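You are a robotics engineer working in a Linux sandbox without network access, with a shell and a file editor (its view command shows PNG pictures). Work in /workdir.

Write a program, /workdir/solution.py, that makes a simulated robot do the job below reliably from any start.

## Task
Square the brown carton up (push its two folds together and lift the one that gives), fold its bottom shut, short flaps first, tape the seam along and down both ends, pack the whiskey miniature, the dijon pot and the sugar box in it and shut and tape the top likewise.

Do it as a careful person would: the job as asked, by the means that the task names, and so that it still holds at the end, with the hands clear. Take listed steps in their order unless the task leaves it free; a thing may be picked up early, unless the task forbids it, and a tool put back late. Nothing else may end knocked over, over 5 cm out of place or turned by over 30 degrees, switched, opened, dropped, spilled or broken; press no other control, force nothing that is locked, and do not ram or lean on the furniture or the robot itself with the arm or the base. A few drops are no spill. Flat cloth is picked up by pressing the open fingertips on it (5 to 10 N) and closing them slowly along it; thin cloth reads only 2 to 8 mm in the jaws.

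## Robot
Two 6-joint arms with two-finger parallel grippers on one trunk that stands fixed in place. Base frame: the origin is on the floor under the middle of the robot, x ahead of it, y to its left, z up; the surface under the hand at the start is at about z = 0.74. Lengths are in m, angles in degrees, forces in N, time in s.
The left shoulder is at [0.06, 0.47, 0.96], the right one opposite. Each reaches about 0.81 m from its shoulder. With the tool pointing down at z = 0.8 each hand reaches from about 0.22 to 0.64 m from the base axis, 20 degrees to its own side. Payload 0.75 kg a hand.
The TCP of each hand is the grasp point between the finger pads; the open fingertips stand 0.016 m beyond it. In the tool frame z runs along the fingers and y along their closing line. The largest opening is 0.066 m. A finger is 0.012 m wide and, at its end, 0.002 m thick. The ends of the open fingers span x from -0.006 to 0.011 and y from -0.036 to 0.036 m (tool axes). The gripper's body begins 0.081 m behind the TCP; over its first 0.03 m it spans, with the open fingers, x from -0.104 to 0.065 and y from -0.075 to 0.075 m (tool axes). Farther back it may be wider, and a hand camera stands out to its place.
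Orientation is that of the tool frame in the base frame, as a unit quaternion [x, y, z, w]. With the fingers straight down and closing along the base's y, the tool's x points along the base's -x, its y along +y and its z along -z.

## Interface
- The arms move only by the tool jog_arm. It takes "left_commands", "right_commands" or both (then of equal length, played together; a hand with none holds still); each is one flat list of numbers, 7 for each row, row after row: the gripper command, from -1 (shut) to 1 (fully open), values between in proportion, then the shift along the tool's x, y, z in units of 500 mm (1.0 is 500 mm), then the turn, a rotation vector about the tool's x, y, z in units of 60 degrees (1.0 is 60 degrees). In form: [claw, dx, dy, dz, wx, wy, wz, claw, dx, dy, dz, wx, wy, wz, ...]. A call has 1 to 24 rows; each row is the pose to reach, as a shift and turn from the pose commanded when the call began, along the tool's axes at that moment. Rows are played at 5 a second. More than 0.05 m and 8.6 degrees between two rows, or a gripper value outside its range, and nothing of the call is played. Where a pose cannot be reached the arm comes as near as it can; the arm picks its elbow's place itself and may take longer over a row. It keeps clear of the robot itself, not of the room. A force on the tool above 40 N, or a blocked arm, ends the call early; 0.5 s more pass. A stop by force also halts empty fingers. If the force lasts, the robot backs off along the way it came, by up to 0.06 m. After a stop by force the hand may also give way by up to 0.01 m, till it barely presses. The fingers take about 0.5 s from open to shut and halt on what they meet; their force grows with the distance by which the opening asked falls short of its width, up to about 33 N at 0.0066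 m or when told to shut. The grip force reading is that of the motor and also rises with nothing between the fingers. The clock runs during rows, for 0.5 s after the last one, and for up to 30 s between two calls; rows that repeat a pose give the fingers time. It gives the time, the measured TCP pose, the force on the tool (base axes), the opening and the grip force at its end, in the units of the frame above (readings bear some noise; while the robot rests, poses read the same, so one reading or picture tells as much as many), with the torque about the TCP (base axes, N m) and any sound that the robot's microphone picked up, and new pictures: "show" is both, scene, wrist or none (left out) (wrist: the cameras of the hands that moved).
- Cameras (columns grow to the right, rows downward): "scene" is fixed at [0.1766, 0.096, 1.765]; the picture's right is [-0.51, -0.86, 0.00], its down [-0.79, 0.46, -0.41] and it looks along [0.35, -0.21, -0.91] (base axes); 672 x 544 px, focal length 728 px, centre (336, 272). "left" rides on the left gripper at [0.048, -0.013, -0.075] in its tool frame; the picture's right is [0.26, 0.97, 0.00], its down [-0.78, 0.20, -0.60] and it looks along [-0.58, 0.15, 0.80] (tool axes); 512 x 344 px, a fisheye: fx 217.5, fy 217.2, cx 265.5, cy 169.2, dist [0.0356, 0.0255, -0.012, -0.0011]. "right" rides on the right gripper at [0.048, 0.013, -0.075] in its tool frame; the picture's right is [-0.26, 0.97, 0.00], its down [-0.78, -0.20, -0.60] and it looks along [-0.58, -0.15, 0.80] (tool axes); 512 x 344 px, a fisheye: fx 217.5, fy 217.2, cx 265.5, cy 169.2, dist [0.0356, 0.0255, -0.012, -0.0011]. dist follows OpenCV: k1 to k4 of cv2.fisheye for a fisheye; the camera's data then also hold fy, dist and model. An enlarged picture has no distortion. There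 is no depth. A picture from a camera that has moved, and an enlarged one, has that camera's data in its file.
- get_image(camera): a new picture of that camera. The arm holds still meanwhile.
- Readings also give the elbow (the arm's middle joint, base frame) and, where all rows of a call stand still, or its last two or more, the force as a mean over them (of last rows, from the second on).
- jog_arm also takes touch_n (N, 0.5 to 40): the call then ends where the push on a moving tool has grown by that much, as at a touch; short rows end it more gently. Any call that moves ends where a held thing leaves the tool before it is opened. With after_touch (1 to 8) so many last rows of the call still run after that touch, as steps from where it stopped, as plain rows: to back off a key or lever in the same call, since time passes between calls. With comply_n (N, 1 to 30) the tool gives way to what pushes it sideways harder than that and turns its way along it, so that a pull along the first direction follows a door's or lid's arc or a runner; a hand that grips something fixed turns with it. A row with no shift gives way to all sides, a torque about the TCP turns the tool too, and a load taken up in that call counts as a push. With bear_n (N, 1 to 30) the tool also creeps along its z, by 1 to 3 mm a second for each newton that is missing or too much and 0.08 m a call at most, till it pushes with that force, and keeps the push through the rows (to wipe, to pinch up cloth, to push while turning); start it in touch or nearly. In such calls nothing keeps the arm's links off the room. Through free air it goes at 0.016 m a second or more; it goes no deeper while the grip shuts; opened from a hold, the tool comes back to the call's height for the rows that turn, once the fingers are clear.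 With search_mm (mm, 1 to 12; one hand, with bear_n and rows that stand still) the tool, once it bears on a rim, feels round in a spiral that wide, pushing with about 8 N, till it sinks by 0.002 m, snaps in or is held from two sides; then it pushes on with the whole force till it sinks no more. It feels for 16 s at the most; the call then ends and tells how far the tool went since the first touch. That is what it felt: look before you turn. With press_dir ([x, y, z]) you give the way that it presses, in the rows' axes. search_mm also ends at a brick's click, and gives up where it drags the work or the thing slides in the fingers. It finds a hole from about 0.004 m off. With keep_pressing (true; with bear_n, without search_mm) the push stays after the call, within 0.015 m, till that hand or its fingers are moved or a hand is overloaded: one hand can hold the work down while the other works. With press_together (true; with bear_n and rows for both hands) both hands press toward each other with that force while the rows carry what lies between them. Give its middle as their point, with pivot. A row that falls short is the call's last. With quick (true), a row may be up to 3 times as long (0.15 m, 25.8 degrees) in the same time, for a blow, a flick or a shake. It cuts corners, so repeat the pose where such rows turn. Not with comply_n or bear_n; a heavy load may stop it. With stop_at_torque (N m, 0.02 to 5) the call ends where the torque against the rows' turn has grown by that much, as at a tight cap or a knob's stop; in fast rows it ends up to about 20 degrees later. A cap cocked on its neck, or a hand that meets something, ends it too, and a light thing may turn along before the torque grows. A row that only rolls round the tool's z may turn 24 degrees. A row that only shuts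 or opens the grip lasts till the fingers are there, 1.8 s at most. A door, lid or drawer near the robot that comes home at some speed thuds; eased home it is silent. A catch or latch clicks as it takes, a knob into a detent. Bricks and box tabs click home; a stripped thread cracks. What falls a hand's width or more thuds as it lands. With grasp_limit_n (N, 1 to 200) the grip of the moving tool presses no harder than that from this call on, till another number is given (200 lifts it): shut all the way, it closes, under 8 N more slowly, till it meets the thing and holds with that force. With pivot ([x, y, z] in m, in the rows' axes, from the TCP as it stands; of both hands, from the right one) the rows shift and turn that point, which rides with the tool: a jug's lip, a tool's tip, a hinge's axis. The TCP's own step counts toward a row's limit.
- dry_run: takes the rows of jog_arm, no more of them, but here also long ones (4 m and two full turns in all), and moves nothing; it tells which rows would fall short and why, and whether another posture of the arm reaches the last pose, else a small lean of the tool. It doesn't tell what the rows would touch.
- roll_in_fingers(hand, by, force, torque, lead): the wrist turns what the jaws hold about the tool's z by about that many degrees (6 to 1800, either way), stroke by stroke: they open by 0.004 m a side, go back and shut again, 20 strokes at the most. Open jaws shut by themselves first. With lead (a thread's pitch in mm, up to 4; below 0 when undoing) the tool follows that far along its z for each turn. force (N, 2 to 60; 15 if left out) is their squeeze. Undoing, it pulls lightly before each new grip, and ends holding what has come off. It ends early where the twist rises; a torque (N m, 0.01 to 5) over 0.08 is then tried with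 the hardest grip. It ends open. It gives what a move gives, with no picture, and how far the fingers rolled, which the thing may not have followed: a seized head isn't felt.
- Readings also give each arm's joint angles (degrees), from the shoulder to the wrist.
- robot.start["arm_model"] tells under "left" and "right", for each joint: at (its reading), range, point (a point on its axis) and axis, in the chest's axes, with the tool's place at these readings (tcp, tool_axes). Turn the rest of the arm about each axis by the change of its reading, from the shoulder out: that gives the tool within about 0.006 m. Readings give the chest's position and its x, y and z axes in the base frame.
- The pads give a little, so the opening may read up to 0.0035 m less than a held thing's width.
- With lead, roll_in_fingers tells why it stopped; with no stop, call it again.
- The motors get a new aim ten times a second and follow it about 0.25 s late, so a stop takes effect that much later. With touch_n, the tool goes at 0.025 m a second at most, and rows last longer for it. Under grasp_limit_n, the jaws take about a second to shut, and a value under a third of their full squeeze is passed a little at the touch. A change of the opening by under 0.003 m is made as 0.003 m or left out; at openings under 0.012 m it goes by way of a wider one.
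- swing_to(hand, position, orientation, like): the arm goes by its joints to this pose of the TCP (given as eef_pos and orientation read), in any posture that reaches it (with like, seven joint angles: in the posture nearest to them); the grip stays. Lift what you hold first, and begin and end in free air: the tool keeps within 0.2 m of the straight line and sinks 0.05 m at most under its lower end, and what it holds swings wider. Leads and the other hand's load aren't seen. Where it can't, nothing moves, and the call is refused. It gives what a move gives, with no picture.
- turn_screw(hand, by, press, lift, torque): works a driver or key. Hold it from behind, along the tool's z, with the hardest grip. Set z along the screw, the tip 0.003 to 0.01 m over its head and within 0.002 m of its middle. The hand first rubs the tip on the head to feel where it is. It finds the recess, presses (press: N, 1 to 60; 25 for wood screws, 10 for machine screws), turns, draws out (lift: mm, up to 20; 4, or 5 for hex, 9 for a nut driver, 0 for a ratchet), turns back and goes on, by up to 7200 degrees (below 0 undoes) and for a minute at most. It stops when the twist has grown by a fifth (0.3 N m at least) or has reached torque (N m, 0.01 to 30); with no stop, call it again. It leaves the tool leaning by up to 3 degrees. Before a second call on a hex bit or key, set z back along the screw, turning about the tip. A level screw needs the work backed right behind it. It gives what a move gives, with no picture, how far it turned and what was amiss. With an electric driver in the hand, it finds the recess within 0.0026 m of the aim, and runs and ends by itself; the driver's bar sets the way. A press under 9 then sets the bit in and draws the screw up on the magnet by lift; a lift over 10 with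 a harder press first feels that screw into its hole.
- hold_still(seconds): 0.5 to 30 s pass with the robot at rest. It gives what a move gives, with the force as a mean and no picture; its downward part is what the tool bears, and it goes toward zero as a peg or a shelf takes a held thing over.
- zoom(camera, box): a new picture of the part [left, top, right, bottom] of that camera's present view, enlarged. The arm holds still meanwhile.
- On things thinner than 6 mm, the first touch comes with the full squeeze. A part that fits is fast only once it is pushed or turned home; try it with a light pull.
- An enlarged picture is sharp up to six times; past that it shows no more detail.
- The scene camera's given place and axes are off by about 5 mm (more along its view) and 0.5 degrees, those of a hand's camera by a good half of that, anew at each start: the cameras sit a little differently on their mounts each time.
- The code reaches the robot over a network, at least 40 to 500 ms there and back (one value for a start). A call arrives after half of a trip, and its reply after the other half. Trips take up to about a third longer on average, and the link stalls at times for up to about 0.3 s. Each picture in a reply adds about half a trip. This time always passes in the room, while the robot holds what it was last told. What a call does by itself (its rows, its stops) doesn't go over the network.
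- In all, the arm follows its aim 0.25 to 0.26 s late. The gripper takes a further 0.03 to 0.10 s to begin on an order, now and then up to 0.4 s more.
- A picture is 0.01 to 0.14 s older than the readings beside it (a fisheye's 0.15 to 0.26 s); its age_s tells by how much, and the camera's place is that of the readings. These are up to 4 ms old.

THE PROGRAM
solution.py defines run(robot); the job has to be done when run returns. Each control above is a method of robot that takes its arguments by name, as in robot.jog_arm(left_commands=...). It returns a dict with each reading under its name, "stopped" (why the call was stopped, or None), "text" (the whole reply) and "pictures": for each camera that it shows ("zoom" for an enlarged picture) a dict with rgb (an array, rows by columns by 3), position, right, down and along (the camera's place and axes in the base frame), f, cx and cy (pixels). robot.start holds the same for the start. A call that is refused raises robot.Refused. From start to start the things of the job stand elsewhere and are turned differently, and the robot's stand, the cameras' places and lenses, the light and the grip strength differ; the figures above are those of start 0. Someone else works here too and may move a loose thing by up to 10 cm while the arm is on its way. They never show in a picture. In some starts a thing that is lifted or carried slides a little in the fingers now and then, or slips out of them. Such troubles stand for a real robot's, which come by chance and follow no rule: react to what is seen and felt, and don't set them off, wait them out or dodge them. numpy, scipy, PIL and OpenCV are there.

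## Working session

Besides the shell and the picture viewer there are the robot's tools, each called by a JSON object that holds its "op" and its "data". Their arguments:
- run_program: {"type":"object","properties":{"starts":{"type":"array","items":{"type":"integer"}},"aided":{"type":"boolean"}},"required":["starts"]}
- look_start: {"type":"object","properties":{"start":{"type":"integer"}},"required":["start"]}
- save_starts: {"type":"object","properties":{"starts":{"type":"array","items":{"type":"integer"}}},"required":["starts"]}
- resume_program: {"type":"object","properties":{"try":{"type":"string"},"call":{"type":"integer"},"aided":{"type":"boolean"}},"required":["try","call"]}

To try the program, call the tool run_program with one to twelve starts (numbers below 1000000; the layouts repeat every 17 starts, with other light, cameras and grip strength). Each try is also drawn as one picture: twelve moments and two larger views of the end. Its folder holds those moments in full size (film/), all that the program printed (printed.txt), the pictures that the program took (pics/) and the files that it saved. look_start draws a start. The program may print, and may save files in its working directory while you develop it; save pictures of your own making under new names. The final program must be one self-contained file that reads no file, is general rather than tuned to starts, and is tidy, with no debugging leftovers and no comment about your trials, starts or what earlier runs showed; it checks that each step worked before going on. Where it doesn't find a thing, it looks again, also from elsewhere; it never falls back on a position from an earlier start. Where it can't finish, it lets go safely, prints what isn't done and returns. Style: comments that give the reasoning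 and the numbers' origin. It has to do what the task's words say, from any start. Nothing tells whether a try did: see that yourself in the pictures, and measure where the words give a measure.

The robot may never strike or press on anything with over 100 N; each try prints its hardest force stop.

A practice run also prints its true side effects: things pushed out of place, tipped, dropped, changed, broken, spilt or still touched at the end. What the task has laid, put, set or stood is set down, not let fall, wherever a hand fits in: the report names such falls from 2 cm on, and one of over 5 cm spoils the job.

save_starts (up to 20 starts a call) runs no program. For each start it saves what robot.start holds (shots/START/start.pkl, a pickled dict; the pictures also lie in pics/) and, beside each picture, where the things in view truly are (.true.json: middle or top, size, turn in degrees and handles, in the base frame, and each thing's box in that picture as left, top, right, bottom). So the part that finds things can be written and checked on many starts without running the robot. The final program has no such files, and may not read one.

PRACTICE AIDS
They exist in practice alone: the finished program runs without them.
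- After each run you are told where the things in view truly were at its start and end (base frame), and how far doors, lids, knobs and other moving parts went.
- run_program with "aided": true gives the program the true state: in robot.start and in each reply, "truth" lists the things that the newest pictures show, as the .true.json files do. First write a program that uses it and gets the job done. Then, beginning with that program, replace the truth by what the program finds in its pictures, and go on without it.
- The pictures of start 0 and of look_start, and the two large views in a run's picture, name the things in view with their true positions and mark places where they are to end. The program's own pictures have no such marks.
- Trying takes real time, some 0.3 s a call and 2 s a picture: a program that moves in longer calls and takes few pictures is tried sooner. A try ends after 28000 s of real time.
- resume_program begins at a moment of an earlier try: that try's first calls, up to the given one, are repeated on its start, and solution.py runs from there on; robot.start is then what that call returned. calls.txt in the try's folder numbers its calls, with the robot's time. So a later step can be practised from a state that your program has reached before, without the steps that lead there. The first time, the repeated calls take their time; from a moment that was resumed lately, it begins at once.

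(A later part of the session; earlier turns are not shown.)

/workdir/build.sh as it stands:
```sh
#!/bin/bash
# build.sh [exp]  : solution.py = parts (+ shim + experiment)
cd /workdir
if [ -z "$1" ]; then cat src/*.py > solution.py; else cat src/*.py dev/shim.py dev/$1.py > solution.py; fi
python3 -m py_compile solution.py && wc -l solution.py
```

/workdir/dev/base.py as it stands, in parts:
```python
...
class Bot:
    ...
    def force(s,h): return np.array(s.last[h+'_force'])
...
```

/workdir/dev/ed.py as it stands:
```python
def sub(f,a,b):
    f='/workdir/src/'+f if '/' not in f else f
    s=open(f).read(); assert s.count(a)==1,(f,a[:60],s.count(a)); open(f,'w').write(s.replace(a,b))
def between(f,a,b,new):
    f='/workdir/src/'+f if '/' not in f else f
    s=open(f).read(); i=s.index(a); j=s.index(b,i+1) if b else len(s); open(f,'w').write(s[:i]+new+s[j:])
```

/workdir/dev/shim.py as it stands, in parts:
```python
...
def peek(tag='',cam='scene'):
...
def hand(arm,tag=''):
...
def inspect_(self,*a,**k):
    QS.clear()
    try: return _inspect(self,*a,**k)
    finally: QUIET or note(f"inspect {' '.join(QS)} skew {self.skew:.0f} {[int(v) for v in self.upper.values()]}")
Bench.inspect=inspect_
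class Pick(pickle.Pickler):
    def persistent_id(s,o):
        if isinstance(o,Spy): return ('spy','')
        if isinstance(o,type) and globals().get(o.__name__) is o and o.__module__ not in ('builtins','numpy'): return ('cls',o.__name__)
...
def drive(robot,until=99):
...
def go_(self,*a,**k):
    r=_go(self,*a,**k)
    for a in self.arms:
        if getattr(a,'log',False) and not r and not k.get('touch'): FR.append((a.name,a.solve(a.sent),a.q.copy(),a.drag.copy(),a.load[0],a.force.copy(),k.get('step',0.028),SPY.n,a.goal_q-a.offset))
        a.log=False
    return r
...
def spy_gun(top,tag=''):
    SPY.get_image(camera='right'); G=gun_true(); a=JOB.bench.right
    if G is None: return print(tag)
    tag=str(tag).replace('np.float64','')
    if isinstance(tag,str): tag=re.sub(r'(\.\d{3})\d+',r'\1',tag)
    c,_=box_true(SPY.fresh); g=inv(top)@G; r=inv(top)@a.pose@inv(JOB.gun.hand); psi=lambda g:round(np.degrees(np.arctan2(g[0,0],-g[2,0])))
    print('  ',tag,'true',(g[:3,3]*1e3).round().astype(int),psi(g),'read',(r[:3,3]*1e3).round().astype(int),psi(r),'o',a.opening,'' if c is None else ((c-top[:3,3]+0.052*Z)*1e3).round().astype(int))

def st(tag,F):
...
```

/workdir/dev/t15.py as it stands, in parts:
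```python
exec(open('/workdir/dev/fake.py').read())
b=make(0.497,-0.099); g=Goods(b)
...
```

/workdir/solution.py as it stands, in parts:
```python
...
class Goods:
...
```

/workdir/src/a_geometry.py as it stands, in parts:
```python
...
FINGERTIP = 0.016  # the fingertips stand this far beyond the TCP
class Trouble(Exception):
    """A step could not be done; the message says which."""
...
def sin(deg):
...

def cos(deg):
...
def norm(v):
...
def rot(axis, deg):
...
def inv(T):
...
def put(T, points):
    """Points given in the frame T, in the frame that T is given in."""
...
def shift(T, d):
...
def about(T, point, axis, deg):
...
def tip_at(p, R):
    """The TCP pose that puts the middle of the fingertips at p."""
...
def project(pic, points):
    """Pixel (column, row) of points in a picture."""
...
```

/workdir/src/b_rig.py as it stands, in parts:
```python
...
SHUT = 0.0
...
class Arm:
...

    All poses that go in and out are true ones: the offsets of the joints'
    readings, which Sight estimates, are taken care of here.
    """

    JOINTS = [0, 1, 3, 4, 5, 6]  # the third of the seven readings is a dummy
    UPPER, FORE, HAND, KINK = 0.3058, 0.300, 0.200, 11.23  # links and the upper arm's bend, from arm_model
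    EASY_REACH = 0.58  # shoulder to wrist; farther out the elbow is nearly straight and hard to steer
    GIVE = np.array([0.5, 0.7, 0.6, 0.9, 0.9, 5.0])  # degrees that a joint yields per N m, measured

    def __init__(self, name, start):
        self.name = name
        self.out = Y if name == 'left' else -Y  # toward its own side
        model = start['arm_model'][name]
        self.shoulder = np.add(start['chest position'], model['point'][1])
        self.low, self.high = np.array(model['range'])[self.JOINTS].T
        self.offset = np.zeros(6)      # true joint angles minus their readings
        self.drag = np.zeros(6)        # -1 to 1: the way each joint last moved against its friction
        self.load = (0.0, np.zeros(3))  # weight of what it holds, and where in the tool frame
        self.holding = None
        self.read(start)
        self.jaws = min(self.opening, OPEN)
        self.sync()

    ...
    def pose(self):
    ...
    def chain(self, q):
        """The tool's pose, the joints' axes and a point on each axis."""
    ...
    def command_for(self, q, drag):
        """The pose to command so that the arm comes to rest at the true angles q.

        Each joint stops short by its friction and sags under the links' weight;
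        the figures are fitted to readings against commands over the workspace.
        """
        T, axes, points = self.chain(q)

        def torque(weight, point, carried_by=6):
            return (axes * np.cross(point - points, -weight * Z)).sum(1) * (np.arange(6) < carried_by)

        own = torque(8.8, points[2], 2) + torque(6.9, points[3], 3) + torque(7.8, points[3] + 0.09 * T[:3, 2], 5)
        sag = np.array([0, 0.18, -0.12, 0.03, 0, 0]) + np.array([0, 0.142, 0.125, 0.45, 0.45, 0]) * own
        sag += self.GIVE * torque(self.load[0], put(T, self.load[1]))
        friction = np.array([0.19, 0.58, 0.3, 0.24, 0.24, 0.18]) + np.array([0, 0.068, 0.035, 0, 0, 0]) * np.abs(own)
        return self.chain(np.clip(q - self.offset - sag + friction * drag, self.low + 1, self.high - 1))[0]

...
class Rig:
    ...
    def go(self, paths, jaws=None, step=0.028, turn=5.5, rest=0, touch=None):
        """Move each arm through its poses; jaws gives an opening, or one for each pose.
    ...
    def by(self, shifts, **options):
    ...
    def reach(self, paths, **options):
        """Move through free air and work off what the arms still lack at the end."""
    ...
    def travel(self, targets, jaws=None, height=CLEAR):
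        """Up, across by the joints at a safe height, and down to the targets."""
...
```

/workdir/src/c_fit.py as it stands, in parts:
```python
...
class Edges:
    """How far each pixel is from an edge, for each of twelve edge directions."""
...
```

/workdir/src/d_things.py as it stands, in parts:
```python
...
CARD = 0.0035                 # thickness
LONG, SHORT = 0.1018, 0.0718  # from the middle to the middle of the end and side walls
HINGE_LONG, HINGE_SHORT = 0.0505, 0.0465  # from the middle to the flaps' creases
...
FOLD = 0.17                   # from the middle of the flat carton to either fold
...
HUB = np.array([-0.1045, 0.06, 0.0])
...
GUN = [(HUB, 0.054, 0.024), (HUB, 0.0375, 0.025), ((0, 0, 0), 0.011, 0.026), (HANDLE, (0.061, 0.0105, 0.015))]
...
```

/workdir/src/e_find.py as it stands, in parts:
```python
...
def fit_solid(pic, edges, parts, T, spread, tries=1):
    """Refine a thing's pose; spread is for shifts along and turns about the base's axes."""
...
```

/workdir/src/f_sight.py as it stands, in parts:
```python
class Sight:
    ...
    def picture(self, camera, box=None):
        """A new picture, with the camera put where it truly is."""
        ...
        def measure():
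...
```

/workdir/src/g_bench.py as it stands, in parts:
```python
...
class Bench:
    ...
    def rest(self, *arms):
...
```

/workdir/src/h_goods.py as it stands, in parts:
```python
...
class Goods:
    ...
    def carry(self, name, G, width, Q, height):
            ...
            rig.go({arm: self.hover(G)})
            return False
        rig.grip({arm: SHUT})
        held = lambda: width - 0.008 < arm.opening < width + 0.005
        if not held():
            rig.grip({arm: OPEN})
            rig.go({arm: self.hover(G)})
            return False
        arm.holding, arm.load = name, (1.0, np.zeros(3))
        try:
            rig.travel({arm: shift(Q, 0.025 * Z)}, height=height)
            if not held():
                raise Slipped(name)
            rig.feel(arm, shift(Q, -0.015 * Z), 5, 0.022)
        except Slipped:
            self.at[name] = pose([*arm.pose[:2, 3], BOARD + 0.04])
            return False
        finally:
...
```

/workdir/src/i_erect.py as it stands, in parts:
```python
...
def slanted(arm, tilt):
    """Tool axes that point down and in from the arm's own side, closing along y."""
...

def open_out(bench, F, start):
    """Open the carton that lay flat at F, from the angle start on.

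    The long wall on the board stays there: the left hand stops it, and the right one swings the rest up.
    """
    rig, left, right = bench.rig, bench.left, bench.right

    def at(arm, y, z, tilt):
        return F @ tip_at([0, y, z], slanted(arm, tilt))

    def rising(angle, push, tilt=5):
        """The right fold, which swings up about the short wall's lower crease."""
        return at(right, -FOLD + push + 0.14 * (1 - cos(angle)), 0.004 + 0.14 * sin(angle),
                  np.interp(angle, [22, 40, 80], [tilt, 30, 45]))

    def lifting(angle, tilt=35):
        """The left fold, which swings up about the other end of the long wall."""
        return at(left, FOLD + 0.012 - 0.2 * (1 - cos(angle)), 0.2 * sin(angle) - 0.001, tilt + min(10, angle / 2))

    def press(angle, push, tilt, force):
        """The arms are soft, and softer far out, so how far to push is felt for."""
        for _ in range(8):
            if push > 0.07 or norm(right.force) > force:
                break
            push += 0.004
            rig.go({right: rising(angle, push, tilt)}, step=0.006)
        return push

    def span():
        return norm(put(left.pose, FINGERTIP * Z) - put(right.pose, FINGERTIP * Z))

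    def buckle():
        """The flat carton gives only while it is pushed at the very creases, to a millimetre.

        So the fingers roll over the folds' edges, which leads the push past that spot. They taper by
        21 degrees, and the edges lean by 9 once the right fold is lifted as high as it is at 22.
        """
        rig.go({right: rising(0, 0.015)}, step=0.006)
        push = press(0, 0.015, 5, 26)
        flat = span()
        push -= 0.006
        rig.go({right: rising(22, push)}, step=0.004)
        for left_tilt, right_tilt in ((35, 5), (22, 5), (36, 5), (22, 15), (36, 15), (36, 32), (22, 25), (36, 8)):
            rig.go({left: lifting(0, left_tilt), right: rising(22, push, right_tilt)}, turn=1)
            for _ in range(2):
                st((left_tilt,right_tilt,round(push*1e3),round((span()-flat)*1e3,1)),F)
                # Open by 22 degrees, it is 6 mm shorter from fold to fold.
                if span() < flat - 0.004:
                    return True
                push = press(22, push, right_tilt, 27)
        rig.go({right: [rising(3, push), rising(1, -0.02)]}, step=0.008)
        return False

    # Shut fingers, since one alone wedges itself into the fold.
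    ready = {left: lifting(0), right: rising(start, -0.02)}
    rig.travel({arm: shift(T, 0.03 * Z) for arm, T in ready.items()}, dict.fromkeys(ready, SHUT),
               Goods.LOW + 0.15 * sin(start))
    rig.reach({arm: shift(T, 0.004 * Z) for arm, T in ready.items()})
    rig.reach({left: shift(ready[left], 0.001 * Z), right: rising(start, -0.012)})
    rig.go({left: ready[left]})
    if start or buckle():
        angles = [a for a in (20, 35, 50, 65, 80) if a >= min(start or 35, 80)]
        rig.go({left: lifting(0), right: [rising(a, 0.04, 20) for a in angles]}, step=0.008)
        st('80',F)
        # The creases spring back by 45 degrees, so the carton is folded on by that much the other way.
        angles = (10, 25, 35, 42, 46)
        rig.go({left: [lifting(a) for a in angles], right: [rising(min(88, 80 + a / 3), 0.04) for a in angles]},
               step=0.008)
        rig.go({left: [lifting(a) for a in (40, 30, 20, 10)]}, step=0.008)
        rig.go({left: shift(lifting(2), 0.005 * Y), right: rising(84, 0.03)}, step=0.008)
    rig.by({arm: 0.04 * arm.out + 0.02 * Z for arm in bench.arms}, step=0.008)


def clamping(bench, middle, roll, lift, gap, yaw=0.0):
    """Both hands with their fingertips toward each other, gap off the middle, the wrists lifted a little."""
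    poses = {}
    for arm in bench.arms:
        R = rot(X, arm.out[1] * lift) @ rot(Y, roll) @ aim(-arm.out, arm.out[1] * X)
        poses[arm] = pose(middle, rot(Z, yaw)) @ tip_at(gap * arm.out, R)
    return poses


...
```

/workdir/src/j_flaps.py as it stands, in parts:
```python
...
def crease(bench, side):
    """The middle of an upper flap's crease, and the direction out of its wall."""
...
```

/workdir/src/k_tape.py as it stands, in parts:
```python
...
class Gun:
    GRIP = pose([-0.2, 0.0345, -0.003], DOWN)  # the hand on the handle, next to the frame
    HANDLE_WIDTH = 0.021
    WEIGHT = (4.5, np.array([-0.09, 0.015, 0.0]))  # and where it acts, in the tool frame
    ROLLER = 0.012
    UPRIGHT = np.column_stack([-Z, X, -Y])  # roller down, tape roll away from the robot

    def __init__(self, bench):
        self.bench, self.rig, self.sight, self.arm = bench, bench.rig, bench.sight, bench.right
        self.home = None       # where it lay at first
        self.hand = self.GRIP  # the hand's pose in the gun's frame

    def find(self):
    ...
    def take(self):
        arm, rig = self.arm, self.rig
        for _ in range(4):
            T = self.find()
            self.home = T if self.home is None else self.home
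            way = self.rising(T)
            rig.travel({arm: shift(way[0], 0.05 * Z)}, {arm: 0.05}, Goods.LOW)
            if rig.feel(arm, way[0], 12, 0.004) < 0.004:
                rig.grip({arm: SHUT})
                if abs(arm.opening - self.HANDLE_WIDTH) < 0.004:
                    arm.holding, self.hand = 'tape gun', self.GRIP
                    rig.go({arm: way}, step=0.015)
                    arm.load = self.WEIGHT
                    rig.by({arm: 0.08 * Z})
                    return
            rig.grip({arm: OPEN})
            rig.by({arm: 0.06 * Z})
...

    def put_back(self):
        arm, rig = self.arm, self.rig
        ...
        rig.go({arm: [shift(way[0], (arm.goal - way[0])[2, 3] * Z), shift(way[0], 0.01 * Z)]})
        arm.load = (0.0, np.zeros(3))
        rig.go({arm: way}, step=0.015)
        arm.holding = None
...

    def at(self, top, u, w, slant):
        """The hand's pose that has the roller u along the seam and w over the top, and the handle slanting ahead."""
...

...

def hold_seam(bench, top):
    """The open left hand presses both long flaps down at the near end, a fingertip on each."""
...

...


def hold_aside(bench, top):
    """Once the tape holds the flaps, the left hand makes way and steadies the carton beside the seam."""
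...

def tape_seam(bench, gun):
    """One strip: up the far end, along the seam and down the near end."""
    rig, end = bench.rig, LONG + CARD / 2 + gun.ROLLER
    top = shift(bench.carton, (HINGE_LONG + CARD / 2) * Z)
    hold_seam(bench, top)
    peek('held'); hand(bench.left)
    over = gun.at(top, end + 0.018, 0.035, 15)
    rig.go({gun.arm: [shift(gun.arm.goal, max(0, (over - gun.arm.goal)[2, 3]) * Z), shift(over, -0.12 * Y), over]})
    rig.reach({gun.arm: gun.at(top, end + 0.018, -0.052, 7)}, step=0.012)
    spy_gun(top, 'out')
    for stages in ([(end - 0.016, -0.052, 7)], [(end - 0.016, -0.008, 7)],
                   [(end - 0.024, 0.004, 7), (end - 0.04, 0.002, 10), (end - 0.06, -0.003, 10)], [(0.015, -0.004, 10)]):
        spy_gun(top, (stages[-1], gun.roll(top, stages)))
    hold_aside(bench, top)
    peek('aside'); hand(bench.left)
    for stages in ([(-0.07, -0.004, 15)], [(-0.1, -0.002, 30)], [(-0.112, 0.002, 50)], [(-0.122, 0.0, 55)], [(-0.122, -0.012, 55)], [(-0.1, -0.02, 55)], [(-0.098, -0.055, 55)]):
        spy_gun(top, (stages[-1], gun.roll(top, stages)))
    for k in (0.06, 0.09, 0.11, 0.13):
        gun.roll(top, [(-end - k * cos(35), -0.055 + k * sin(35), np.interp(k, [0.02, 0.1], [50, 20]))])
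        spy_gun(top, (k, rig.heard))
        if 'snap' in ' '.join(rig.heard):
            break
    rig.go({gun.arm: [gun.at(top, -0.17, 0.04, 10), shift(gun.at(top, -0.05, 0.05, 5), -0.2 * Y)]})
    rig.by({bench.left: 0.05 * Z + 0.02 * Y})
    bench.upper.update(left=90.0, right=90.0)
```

View /workdir/start0/pics/000_scene.png

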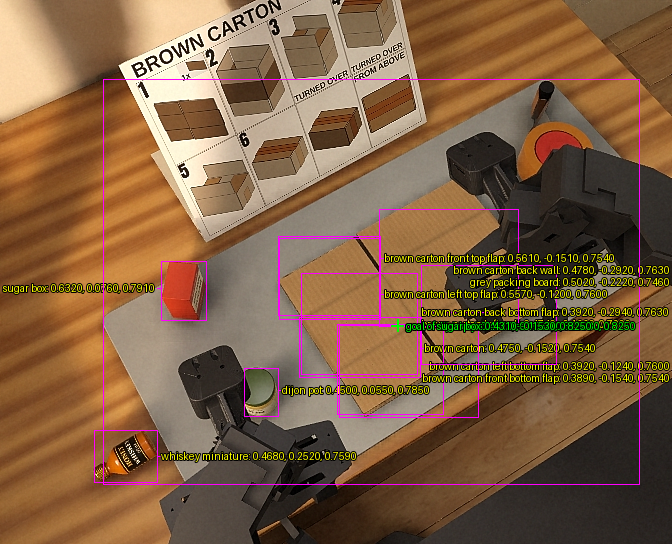

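```bash
cd /workdir; cat > /tmp/e.py <<'EOF'
import sys; sys.path.insert(0,'/workdir/dev')
from ed import *
between('i_erect.py','def open_out(','def clamping(','''def open_out(bench, F, start):
    """Open the carton that lay flat at F, from the angle start on.

    The long wall on the board stays there: the left hand stops it, and the right one swings the rest up.
    The fingers are shut, since one alone wedges itself into the fold.
    """
    rig, left, right = bench.rig, bench.left, bench.right

    def at(arm, inward, z, tilt=35):
        return F @ tip_at((FOLD - inward) * arm.out + z * Z, slanted(arm, tilt))

    def rising(angle, push):
        """The right fold, which swings up about the short wall's lower crease."""
        return at(right, push + 0.14 * (1 - cos(angle)), 0.004 + 0.14 * sin(angle), np.interp(angle, [22, 80], [35, 45]))

    def lifting(angle, push):
        """The left fold, which swings up about the other end of the long wall."""
        return at(left, push + 0.2 * (1 - cos(angle)), 0.2 * sin(angle) - 0.001, 35 + min(10, angle / 2))

    def tip(arm):
        return put(inv(F) @ arm.pose, FINGERTIP * Z)

    def buckle(heights):
        """The flat carton gives, at about 22 N, only if it is pushed at the very height of its creases."""
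        rig.reach({arm: at(arm, -0.014, z + 0.001) for arm, z in heights.items()})
        aims = dict(heights)
        for gap in (0.01, 0.0075, 0.005):
            rig.go({arm: at(arm, -gap, z) for arm, z in aims.items()}, step=0.004)
            aims = {arm: z + 0.7 * np.clip(heights[arm] - tip(arm)[2], -0.002, 0.002) for arm, z in aims.items()}
        rig.go({arm: at(arm, 0.008, z + 0.001) for arm, z in aims.items()}, step=0.004)
        z0=[round(tip(a)[2]*1e3,1) for a in (left,right)]
        # The arms are soft, and softer far out, so how far to push is felt for.
        for push in np.arange(0.012, 0.04, 0.003):
            rig.go({left: at(left, push, aims[left] + 0.002), right: at(right, push, aims[right] + 0.018)}, step=0.004)
            if max(norm(left.force), norm(right.force)) > 29:
                break
        flat = norm(tip(left) - tip(right))
        st((*z0,round(push*1e3),round(flat*1e3)),F)
        rig.go({right: rising(24, push - 0.003)}, step=0.004)
        st(round((norm(tip(left) - tip(right))-flat)*1e3,1),F); print()
        # Open by that much, it is 7 mm shorter from fold to fold; fingers that slipped off feel nothing.
        if norm(tip(left) - tip(right)) < flat - 0.004 and norm(right.force) > 6:
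            return True
        rig.go({arm: [at(arm, 0.009, z + 0.003), at(arm, -0.02, z + 0.004)] for arm, z in aims.items()}, step=0.006)
        return False

    ready = {left: lifting(0, -0.014), right: rising(start, -0.014)}
    rig.travel({arm: shift(T, 0.03 * Z) for arm, T in ready.items()}, dict.fromkeys(ready, SHUT),
               Goods.LOW + 0.15 * sin(start))
    if start:
        rig.reach({arm: shift(T, 0.002 * Z) for arm, T in ready.items()})
    # The creases lie about 2 and 6 mm over the board; the hands' own error of a millimetre or two is tried out.
    tries = np.array([(1, 6.3), (1, 4.8), (0, 7.5), (2.2, 5.5), (-1, 5.5), (2.2, 3.8), (2.2, 8.3)]) / 1000
    if start or any(buckle(dict(zip(bench.arms, heights))) for heights in tries):
        push = 0.014
        angles = [a for a in (20, 35, 50, 65, 80) if a >= min(start or 35, 80)]
        rig.go({left: lifting(0, push), right: [rising(a, push) for a in angles]}, step=0.008)
        st('80',F)
        # The creases spring back by 45 degrees, so the carton is folded on by that much the other way.
        angles = (10, 25, 35, 42, 46)
        rig.go({left: [lifting(a, push) for a in angles], right: [rising(min(88, 80 + a / 3), push) for a in angles]},
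               step=0.008)
        st('135',F)
        rig.go({left: [lifting(a, push) for a in (40, 30, 20, 10)]}, step=0.008)
        rig.go({left: lifting(2, push - 0.005), right: rising(84, push - 0.01)}, step=0.008)
    rig.by({arm: 0.04 * arm.out + 0.02 * Z for arm in bench.arms}, step=0.008)


''')
EOF
python3 /tmp/e.py; cat > dev/exp.py <<'EOF'
def run(robot): drive(robot,3)
EOF
./build.sh exp
```

```text
1894 solution.py
```

{"op": "resume_program", "data": {"try": "067_start26", "call": 186, "aided": true}}

```text
start 26: the program ran to its end; ended at 381 s after 76 calls; force stops 0; side effects: none; picture: runs/079_start26/film.png
truly, at the start (base frame, m): brown carton middle [0.428, -0.157, 0.754], turned -90.0 degrees; whiskey miniature middle [0.345, 0.157, 0.792], turned 141.0 degrees; brown carton inside top [0.383, -0.157, 0.825], turned -90.0 degrees; dijon pot middle [0.476, 0.256, 0.766], turned -2.0 degrees; sugar box middle [0.598, 0.102, 0.791], turned 97.0 degrees; brown carton left bottom flap middle [0.346, -0.127, 0.76], turned to 0.0 degrees (shut 90.0, open 0.0); brown carton front bottom flap middle [0.342, -0.157, 0.754], turned to 0.0 degrees (shut 90.0, open 0.0); brown carton back bottom flap middle [0.342, -0.297, 0.763], turned to 0.0 degrees (shut 90.0, open 0.0); brown carton left wall middle [0.428, -0.127, 0.76], turned to 2.0 degrees (shut 90.0, open 0.0); brown carton back wall middle [0.428, -0.297, 0.763], turned to 178.0 degrees (shut 90.0, open 0.0); grey packing board middle [0.453, -0.227, 0.746], turned -90.0 degrees; brown carton left top flap middle [0.511, -0.127, 0.76], turned to 0.0 degrees (shut 90.0, open 0.0); brown carton front top flap middle [0.514, -0.157, 0.754], turned to 0.0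 degrees (shut 90.0, open 0.0); brown carton back top flap middle [0.514, -0.297, 0.763], turned to 0.0 degrees (shut 90.0, open 0.0)
truly, at the end (base frame, m): brown carton middle [0.4, -0.077, 0.754], turned -90.0 degrees; whiskey miniature middle [0.304, 0.461, 0.78], turned 141.0 degrees; dijon pot middle [0.426, 0.468, 0.773], turned -45.0 degrees; sugar box middle [0.544, 0.461, 0.779], turned 100.0 degrees; brown carton back wall middle [0.4, -0.084, 0.897], turned to 93.0 degrees (shut 90.0, open 0.0); brown carton back bottom flap middle [0.314, -0.084, 0.897], turned to 0.0 degrees (shut 90.0, open 0.0); brown carton back top flap middle [0.486, -0.085, 0.897], turned to 0.0 degrees (shut 90.0, open 0.0); brown carton right wall middle [0.399, -0.183, 0.826], turned to 87.0 degrees (shut 90.0, open 0.0); brown carton left wall middle [0.401, 0.021, 0.826], turned to 87.0 degrees (shut 90.0, open 0.0); brown carton right bottom flap middle [0.317, -0.182, 0.825], turned to -0.0 degrees (shut 90.0, open 0.0); brown carton right top flap middle [0.481, -0.183, 0.825], turned to -0.0 degrees (shut 90.0, open 0.0); brown carton left bottom flap middle [0.318, 0.022, 0.826], turned to 0.0 degrees (shut 90.0, open 0.0); brown carton left top flap middle [0.483, 0.02, 0.826], turned to 0.0 degrees (shut 90.0, open 0.0); grey packing board middle [0.453, -0.227, 0.746], turned -90.0 degrees; brown carton front bottom flap middle [0.314, -0.077, 0.754], turned to 0.3 degrees (shut 90.0, open 0.0); carton leaflet middle [0.772, -0.151, 0.873], turned -88.0 degrees
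truly, parts that move: brown carton left bottom flap turns from 90 (shut) to 0 (open) degrees: 0 at the start, 0 to 0 on the way, 0 at the end; brown carton front bottom flap turns from 90 (shut) to 0 (open) degrees: 0 at the start, 0 to 0.3 on the way, 0.3 at the end; brown carton back bottom flap turns from 90 (shut) to 0 (open) degrees: 0 at the start, 0 to 0 on the way, 0 at the end; brown carton left wall turns from 90 (shut) to 0 (open) degrees: 2 at the start, 2 to 135.1 on the way, 87 at the end; brown carton back wall turns from 90 (shut) to 0 (open) degrees: 178 at the start, 45 to 178 on the way, 93 at the end; brown carton left top flap turns from 90 (shut) to 0 (open) degrees: 0 at the start, 0 to 0 on the way, 0 at the end; brown carton front top flap turns from 90 (shut) to 0 (open) degrees: 0 at the start, 0 to 0.2 on the way, 0.2 at the end; brown carton back top flap turns from 90 (shut) to 0 (open) degrees: 0 at the start, 0 to 0 on the way, 0 at the end
  inspect l0.72 r0.66 s0.68 skew 0 [0, 0, 0, 0] # 217  backB=0 backT=0 backW=178 frontB=0 frontT=0 leftB=0 leftT=0 leftW=2
  ((0.3), (5.4), 15, 344) F 27 -21 [8.3];  -7.0 F 24 -18 [25.6];
  80 F 17 -20 [88.6];  135 F 34 -22 [135.1];  inspect l0.73 r0.77 s0.72 skew 3 [0, 0, 0, 0] # 261 true [ 0.4   -0.081  0.826] yaw 89.4 err [ 6. -3. -0.] -0.2 backB=0 backT=0 backW=93 frontB=0 leftB=0 leftT=0 leftW=87 rightB=-0 rightT=-0 rightW=87
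D2#262
```

```bash
cd /workdir
cat > /tmp/e.py <<'EOF'
import sys; sys.path.insert(0,'/workdir/dev')
from ed import *
sub('i_erect.py',"angles = (10, 25, 35, 42, 46)","angles = (10, 25, 35, 42, 44)")
between('k_tape.py','    def at(self, top','def hold_seam','''    def measure(self):
        """See with the scene camera how the gun hangs: it swivels a few degrees in the fingers."""
        for _ in range(2):
            T = self.arm.pose @ inv(self.hand)
            middle = project(self.sight.picture('scene'), put(T, HUB * [1, 0.4, 0]))
            pic = self.sight.picture('scene', [*(middle - [130, 105]).clip(0), *np.minimum(middle + [130, 105], [672, 544])])
            # The parts are taken about the grip, since that is what it turns about.
            grip = self.GRIP[:3, 3]
            parts = [(np.subtract(middle, grip), *size) for middle, *size in GUN]
            seen, quality = fit_solid(pic, Edges(pic), parts, T @ pose(grip), [0.004, 0.003, 0.002, 4, 3, 2], tries=3)
            print('gun q',round(quality,2))
            if quality > 0.5:
                self.hand = inv(seen @ pose(-grip)) @ self.arm.pose
                return
            self.rig.by({self.arm: 0.03 * Z - 0.03 * X})
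        raise Trouble('the tape gun is not to be seen in the hand')

    def at(self, top, u, w, slant):
        """The hand's pose that has the roller u along the seam and w over the top, and the handle slanting ahead."""
        return top @ pose([u, 0, w], rot(Y, -slant) @ self.UPRIGHT) @ self.hand

    def roll(self, top, stages):
        """Move through these (u, w, slant); returns how often tape was heard to rip off the roll."""
        self.rig.heard = []
        self.rig.go({self.arm: [self.at(top, *stage) for stage in stages]}, step=0.005)
        return ' '.join(self.rig.heard).count('rip')


''')
between('k_tape.py','def tape_seam',None,'''def tape_seam(bench, gun):
    """One strip: up the far end, along the seam and down the near end."""
    rig, end = bench.rig, LONG + CARD / 2 + gun.ROLLER
    top = shift(bench.carton, (HINGE_LONG + CARD / 2) * Z)
    bench.rest(bench.left)
    over = gun.at(top, end + 0.02, 0.04, 12)
    rig.go({gun.arm: [shift(gun.arm.goal, max(0, (over - gun.arm.goal)[2, 3]) * Z), shift(over, -0.12 * Y), over]})
    spy_gun(top, 'before')
    gun.measure()
    spy_gun(top, 'after')
    hold_seam(bench, top)
    peek('held'); hand(bench.left)
    rig.go({gun.arm: [gun.at(top, end + 0.02, 0.03, 7), gun.at(top, end + 0.02, -0.066, 7)]}, step=0.012)
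    spy_gun(top, 'out')
    for stages in ([(end + 0.008, -0.058, 7), (end - 0.016, -0.048, 7)], [(end - 0.016, -0.008, 7)],
                   [(end - 0.024, 0.004, 7), (end - 0.04, 0.002, 10), (end - 0.06, -0.003, 10)], [(0.015, -0.004, 10)]):
        spy_gun(top, (stages[-1], gun.roll(top, stages)))
    hold_aside(bench, top)
    peek('aside'); hand(bench.left)
    for stages in ([(-0.07, -0.004, 15)], [(-0.1, -0.002, 30)], [(-0.112, 0.002, 50)], [(-0.122, 0.0, 55)], [(-0.122, -0.012, 55)], [(-0.1, -0.02, 55)], [(-0.098, -0.055, 55)]):
        spy_gun(top, (stages[-1], gun.roll(top, stages)))
    for k in (0.06, 0.09, 0.11, 0.13):
        gun.roll(top, [(-end - k * cos(35), -0.055 + k * sin(35), np.interp(k, [0.02, 0.1], [50, 20]))])
        spy_gun(top, (k, rig.heard))
        if 'snap' in ' '.join(rig.heard):
            break
    rig.go({gun.arm: [gun.at(top, -0.17, 0.04, 10), shift(gun.at(top, -0.05, 0.05, 5), -0.2 * Y)]})
    rig.by({bench.left: 0.05 * Z + 0.02 * Y})
    bench.upper.update(left=90.0, right=90.0)
''')
sub('/workdir/dev/shim.py',"'o',a.opening,'' if","'F',a.force.round().astype(int),'' if")
EOF
python3 /tmp/e.py; cat > dev/exp.py <<'EOF'
def run(robot): drive(robot,9); peek('end')
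EOF
./build.sh exp
```

```text
1915 solution.py
```

{"op": "resume_program", "data": {"try": "076_start19", "call": 543, "aided": true}}

```text
start 19: the program ran to its end; ended at 856 s after 73 calls; force stops 0; side effects: parcel gun is still touched; picture: runs/080_start19/film.png
truly, at the start (base frame, m): brown carton middle [0.321, -0.087, 0.754], turned -90.0 degrees; whiskey miniature middle [0.225, 0.2, 0.792], turned -15.0 degrees; brown carton inside top [0.277, -0.087, 0.825], turned -90.0 degrees; dijon pot middle [0.394, 0.209, 0.785], turned -51.0 degrees; sugar box middle [0.505, 0.086, 0.791], turned -151.0 degrees; brown carton left wall middle [0.321, -0.057, 0.76], turned to 2.0 degrees (shut 90.0, open 0.0); brown carton left top flap middle [0.404, -0.056, 0.76], turned to 0.0 degrees (shut 90.0, open 0.0); brown carton front top flap middle [0.408, -0.087, 0.754], turned to 0.0 degrees (shut 90.0, open 0.0); grey packing board middle [0.347, -0.157, 0.746], turned -90.0 degrees; brown carton left bottom flap middle [0.239, -0.057, 0.76], turned to 0.0 degrees (shut 90.0, open 0.0); brown carton back wall middle [0.322, -0.227, 0.763], turned to 178.0 degrees (shut 90.0, open 0.0); brown carton front bottom flap middle [0.235, -0.087, 0.754], turned to 0.0 degrees (shut 90.0, open 0.0); brown carton back top flap middle [0.408, -0.226, 0.763], turned to 0.0 degrees (shut 90.0, open 0.0); brown carton back bottom flap middle [0.236, -0.227, 0.763], turned to 0.0 degrees (shut 90.0, open 0.0); carton leaflet middle [0.671, -0.151, 0.873], turned -88.0 degrees; red tape gun middle [0.347, -0.472, 0.781], turned 0.0 degrees
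truly, at the end (base frame, m): brown carton middle [0.374, -0.12, 0.873], turned 3.0 degrees; whiskey miniature middle [0.313, 0.458, 0.78], turned -15.0 degrees; brown carton inside top [0.37, -0.048, 0.918], turned 3.0 degrees; dijon pot middle [0.435, 0.456, 0.773], turned -51.0 degrees; sugar box middle [0.555, 0.452, 0.779], turned -141.0 degrees; brown carton back bottom flap middle [0.366, -0.005, 0.946], turned to 53.1 degrees (shut 90.0, open 0.0); red tape gun middle [0.355, -0.252, 1.129], turned 20.0 degrees; brown carton back wall middle [0.364, 0.024, 0.873], turned to 89.6 degrees (shut 90.0, open 0.0); brown carton right bottom flap middle [0.435, -0.044, 0.922], turned to 86.7 degrees (shut 90.0, open 0.0); brown carton left bottom flap middle [0.303, -0.051, 0.922], turned to 87.4 degrees (shut 90.0, open 0.0); brown carton front bottom flap middle [0.372, -0.095, 0.95], turned to 44.4 degrees (shut 90.0, open 0.0); brown carton right wall middle [0.471, -0.042, 0.873], turned to 90.4 degrees (shut 90.0, open 0.0); brown carton left wall middle [0.267, -0.054, 0.873], turned to 90.4 degrees (shut 90.0, open 0.0); brown carton back top flap middle [0.364, 0.023, 0.787], turned to 1.2 degrees (shut 90.0, open 0.0); brown carton right top flap middle [0.471, -0.042, 0.791], turned to 0.1 degrees (shut 90.0, open 0.0); brown carton left top flap middle [0.267, -0.054, 0.791], turned to 0.0 degrees (shut 90.0, open 0.0)
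truly, parts that move: brown carton left wall turns from 90 (shut) to 0 (open) degrees: 2 at the start, 2 to 135.1 on the way, 90.4 at the end; brown carton left top flap turns from 90 (shut) to 0 (open) degrees: 0 at the start, 0 to 0 on the way, 0 at the end; brown carton front top flap turns from 90 (shut) to 0 (open) degrees: 0 at the start, -0.1 to 2 on the way, 0.4 at the end; brown carton left bottom flap turns from 90 (shut) to 0 (open) degrees: 0 at the start, 0 to 152.5 on the way, 87.4 at the end; brown carton back wall turns from 90 (shut) to 0 (open) degrees: 178 at the start, 45 to 178 on the way, 89.6 at the end; brown carton front bottom flap turns from 90 (shut) to 0 (open) degrees: 0 at the start, -0.8 to 90.3 on the way, 44.4 at the end; brown carton back top flap turns from 90 (shut) to 0 (open) degrees: 0 at the start, -0.8 to 2 on the way, 1.2 at the end; brown carton back bottom flap turns from 90 (shut) to 0 (open) degrees: 0 at the start, 0 to 90.4 on the way, 53.1 at the end
D7#563
   before true [139   9  64] 14 read [142  -1  65] 15 F [-14  -8  -8] [-4 -1  0]
gun q 0.5
   after true [139   9  64] 14 read [141   8  65] 14 F [-14  -8  -8] [-4 -1  0]
  held # 576 true [ 0.366 -0.05   0.873] yaw 3.1 err [ 4.  1. -1.] 0.6 backB=90 backT=1 backW=91 frontB=85 leftT=0 leftW=89 rightB=90 rightT=0 rightW=89
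   l p [ 0.296 -0.059  0.943] lag [ 1. -6. 25.] F [ 0. -9. 19.] o 0.0652
   out true [144  -2 -44] 10 read [146  -1 -43] 9 F [ 1  1 -1] [-4 -2  0]
   ((0.099, -0.048, 7), 0) true [113   1 -29] 11 read [113   0 -28] 10 F [15  7 -6] [-4 -2  0]
   ((0.099, -0.008, 7), 0) true [105   2  12] 10 read [107   1  13] 9 F [  3   0 -11] [-4 -2  0]
   ((0.055, -0.003, 10), 0) true [62  3 17] 13 read [64  2 18] 12 F [13  7 -3] [-4 -2  0]
   ((0.015, -0.004, 10), 0) true [23  5 17] 13 read [25  3 17] 13 F [10  6 -4] [-4 -2  0]
  aside # 590 true [ 0.366 -0.052  0.873] yaw 3.1 err [ 4.  3. -1.] 0.6 backB=90 backT=-1 backW=92 frontB=80 leftB=90 leftT=0 leftW=88 rightB=90 rightW=88
   l p [0.386 0.012 0.932] lag [ 1. -5. 19.] F [ 1.  0. 14.] o 0.0
   ((-0.07, -0.004, 15), 0) true [-62   3  19] 18 read [-60   4  19] 17 F [ 6  6 -1] [-4 -3  0]
   ((-0.1, -0.002, 30), 0) true [-94   6  23] 32 read [-90   6  22] 32 F [ 8  6 -3] [-4 -3  0]
   ((-0.112, 0.002, 50), 0) true [-105    8   29] 53 read [-103    7   27] 52 F [ 4  9 -4] [-4 -3  0]
   ((-0.122, 0.0, 55), 0) true [-120    6   19] 55 read [-116    7   20] 56 F [ 0 -1  3] [-4 -3  0]
   ((-0.122, -0.012, 55), 0) true [-119    9    9] 56 read [-117    9    7] 56 F [0 0 3] [-4 -3  0]
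   ((-0.1, -0.02, 55), 0) true [-92   5  12] 59 read [-90  10  11] 58 F [-4 -6  0] [-3 -3  0]
   ((-0.098, -0.055, 55), 0) true [-79   1  12] 69 read [-91  19 -14] 61 F [-6  2 10] [ 0 -3  0]
   (0.06, []) true [-176    1   -7] 32 read [-158    9   -1] 37 F [  2   2 -13] [ 1 -3  0]
   (0.09, []) true [-203   -1   13] 20 read [-181    8   16] 25 F [  0   1 -11] [ 1 -3  0]
   (0.11, []) true [-219   -3   25] 17 read [-198    7   27] 22 F [ 3  1 -9] [ 1 -3  0]
   (0.13, []) true [-236   -1   37] 17 read [-217    8   39] 21 F [ 3  2 -9] [ 1 -3  0]
D8#615
  end # 616 true [ 0.369 -0.048  0.873] yaw 3.4 err [ 1. -0. -1.] 0.3 backB=53 backT=1 backW=90 frontB=44 leftB=87 leftT=0 leftW=90 rightB=87 rightT=0 rightW=90
```

```bash
cd /workdir; sed -n '544,575p' runs/080_start19/calls.txt | cut -c1-200; python3 - <<'EOF'
import pickle,numpy as np
np.set_printoptions(precision=2,suppress=True,linewidth=170)
FR=pickle.load(open('/workdir/runs/080_start19/friction.pkl','rb'))
for n,sent,q,drag,load,F,step,k,gq in FR:
    if n=='right' and k<582: print(k,load,(q-gq).round(1),drag.round(0),F.round(0))
EOF
```

```text
544 742.0 s jog_arm
545 745.4 s jog_arm
546 746.2 s jog_arm
547 747.0 s jog_arm
548 747.8 s jog_arm
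549 747.9 s get_image
550 749.8 s jog_arm
551 751.6 s jog_arm
552 752.8 s jog_arm
553 753.6 s jog_arm
554 754.4 s jog_arm
555 755.2 s jog_arm
556 756.0 s jog_arm
557 759.0 s jog_arm
558 760.7 s jog_arm
559 764.7 s jog_arm
560 768.7 s jog_arm
561 772.7 s jog_arm
562 774.1 s jog_arm
563 775.2 s hold_still
564 776.0 s jog_arm
565 780.2 s jog_arm
566 781.1 s jog_arm
567 785.7 s jog_arm
568 785.8 s get_image
569 786.0 s get_image
570 786.1 s zoom
571 787.7 s get_image
572 788.6 s jog_arm
573 793.6 s jog_arm
574 794.4 s jog_arm
575 797.6 s jog_arm
544 0.0 [ 0.3 -0.8  0.6 -0.3 -0.5 -0.1] [ 1. -1.  1. -1. -1.  1.] [7. 4. 2.]
545 0.0 [ 0.2 -0.8  0.4 -0.1 -0.4  0. ] [-1. -1.  1. -1. -1. -1.] [9. 1. 2.]
546 0.0 [ 0.  -0.8  0.5 -0.2 -0.5 -0.1] [-1. -1.  1. -1. -1. -1.] [8. 0. 1.]
547 0.0 [ 0.   0.2  0.1  0.3 -0.2  0. ] [-1.  1. -1.  1.  1. -0.] [-7. -1. -4.]
548 0.0 [-0.2  0.3 -0.3  0.   0.4  0. ] [-1. -0. -1. -1.  1. -1.] [-1.  1. -5.]
550 0.0 [-0.2  0.2 -0.4 -0.   0.3 -0. ] [-1. -0. -1. -1.  1. -1.] [-0.  1. -5.]
551 0.0 [-0.4 -0.1 -0.4 -0.3  0.8 -0.2] [-1. -1.  1. -1. -1. -1.] [ 8.  0. -1.]
552 0.0 [-0.5 -0.1 -0.  -0.   0.4 -0.8] [-1.  1.  1. -1. -1. -1.] [ 2. -0.  4.]
553 0.0 [0.2 0.4 0.  0.  0.2 0.3] [ 1.  1.  1. -1. -1.  1.] [-1. -1.  3.]
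554 0.0 [ 0.3 -0.4  0.  -0.6 -0.1  0.6] [-1. -1.  1. -1. -1. -1.] [ 2.  0. -6.]
555 0.0 [-0.1  0.3  0.   0.4  0.   0.1] [-1.  1.  0.  1. -0. -1.] [-4.  0.  2.]
556 0.0 [ 0.   0.3 -0.3  0.5  0.2  0.3] [-1.  1.  1.  1. -1. -1.] [1. 1. 5.]
558 0.0 [-0.4  0.2 -0.   1.4 -0.  -1.2] [-1.  1.  1.  1. -1. -1.] [ 4. -2. 10.]
561 0.0 [-0.2  0.3  0.1 -0.2 -0.3  0.1] [-1.  1. -1.  1.  1. -1.] [-8.  5. -1.]
562 4.5 [-0.4 -0.8 -0.3  0.4  0.3 -0.3] [-1. -1. -1.  1.  1.  1.] [  1.   0. -10.]
567 4.5 [-0.3 -1.2 -1.9 -0.2  0.   0.5] [ 1.  1. -1. -1. -1.  1.] [-14.  -8.  -8.]
577 4.5 [-0.5 -1.5 -1.2 -0.1 -0.2  0.4] [-1.  1.  1.  1.  1. -1.] [ 1.  1. -1.]
579 4.5 [-0.5 -1.2 -1.1  0.3 -0.2 -0.8] [ 1. -1.  1.  1. -1. -1.] [15.  7. -6.]
581 4.5 [-0.3 -1.2 -1.3 -0.  -0.1  0.1] [ 1. -1. -1. -1. -1.  1.] [  3.  -0. -11.]
```

```bash
cd /workdir; python3 - <<'EOF'
import pickle,numpy as np,glob
np.set_printoptions(precision=2,suppress=True,linewidth=170)
for f in sorted(glob.glob('/workdir/runs/06[2-6]_start17/friction.pkl')):
    FR=pickle.load(open(f,'rb')); print(f)
    R=[r for r in FR if r[0]=='right']
    for n,sent,q,drag,load,F,step,k,gq in R[-7:]:
        print(k,load,(q-gq).round(1),None if sent is None else (q-sent).round(1),drag.round(0),F.round(0))
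FR=pickle.load(open('/workdir/runs/080_start19/friction.pkl','rb'))
for n,sent,q,drag,load,F,step,k,gq in FR:
    if n=='right' and 555<k<582: print(k,load,(q-gq).round(1),None if sent is None else (q-sent).round(1),drag.round(0),F.round(0))
EOF
```

```text
556 0.0 [ 0.   0.3 -0.3  0.5  0.2  0.3] [ 0.3 -0.3 -0.4  1.3  0.2 -0.6] [-1.  1.  1.  1. -1. -1.] [1. 1. 5.]
558 0.0 [-0.4  0.2 -0.   1.4 -0.  -1.2] [ 0.1 -0.3 -0.3  2.6  0.  -2.4] [-1.  1.  1.  1. -1. -1.] [ 4. -2. 10.]
561 0.0 [-0.2  0.3  0.1 -0.2 -0.3  0.1] [ 0.2  0.2  0.7 -0.2 -0.2 -0. ] [-1.  1. -1.  1.  1. -1.] [-8.  5. -1.]
562 4.5 [-0.4 -0.8 -0.3  0.4  0.3 -0.3] [-0.2  2.3  1.  -0.2  0.1 -0.4] [-1. -1. -1.  1.  1.  1.] [  1.   0. -10.]
567 4.5 [-0.3 -1.2 -1.9 -0.2  0.   0.5] [-0.3  0.1  0.3 -0.6  0.4  0.9] [ 1.  1. -1. -1. -1.  1.] [-14.  -8.  -8.]
577 4.5 [-0.5 -1.5 -1.2 -0.1 -0.2  0.4] [-0.  -0.  -0.  -0.9 -0.6  1. ] [-1.  1.  1.  1.  1. -1.] [ 1.  1. -1.]
579 4.5 [-0.5 -1.2 -1.1  0.3 -0.2 -0.8] [-0.4  2.5  0.  -0.6 -0.2 -0.2] [ 1. -1.  1.  1. -1. -1.] [15.  7. -6.]
581 4.5 [-0.3 -1.2 -1.3 -0.  -0.1  0.1] [-0.2  2.4  0.9 -0.4  0.1  0.4] [ 1. -1. -1. -1. -1.  1.] [  3.  -0. -11.]
```

```bash
cd /workdir; cat > /tmp/e.py <<'EOF'
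import sys; sys.path.insert(0,'/workdir/dev')
from ed import *
sub('b_rig.py',"    GIVE = np.array([0.5, 0.7, 0.6, 0.9, 0.9, 5.0])  # degrees that a joint yields per N m, measured\n","")
sub('b_rig.py',"        self.load = (0.0, np.zeros(3))  # weight of what it holds, and where in the tool frame\n","")
sub('b_rig.py',"        sag += self.GIVE * torque(self.load[0], put(T, self.load[1]))\n","")
sub('b_rig.py',"        T, axes, points = self.chain(q)\n\n        def torque(weight, point, carried_by=6):","        T, axes, points = self.chain(q)\n\n        def torque(weight, point, carried_by):")
sub('h_goods.py',"        arm.holding, arm.load = name, (1.0, np.zeros(3))\n","        arm.holding = name\n")
sub('h_goods.py',"""        finally:
            if not held():
                arm.holding, arm.load = None, (0.0, np.zeros(3))
        arm.holding, arm.load = None, (0.0, np.zeros(3))
""","""        finally:
            if not held():
                arm.holding = None
        arm.holding = None
""")
sub('k_tape.py',"    WEIGHT = (4.5, np.array([-0.09, 0.015, 0.0]))  # and where it acts, in the tool frame\n","")
sub('k_tape.py',"                    arm.load = self.WEIGHT\n","")
sub('k_tape.py',"        arm.load = (0.0, np.zeros(3))\n","")
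sub('/workdir/dev/shim.py',"a.load[0]","0")
sub('k_tape.py',"rig.go({gun.arm: [shift(gun.arm.goal, max(0","rig.reach({gun.arm: [shift(gun.arm.goal, max(0")
sub('k_tape.py',"""    rig.go({gun.arm: [gun.at(top, end + 0.02, 0.03, 7), gun.at(top, end + 0.02, -0.066, 7)]}, step=0.012)""",
"""    rig.reach({gun.arm: [gun.at(top, end + 0.02, 0.03, 7), gun.at(top, end + 0.02, -0.064, 7)]}, step=0.012)""")
sub('k_tape.py',"    spy_gun(top, 'before')\n","")
EOF
python3 /tmp/e.py; ./build.sh exp
```

```text
1908 solution.py
```

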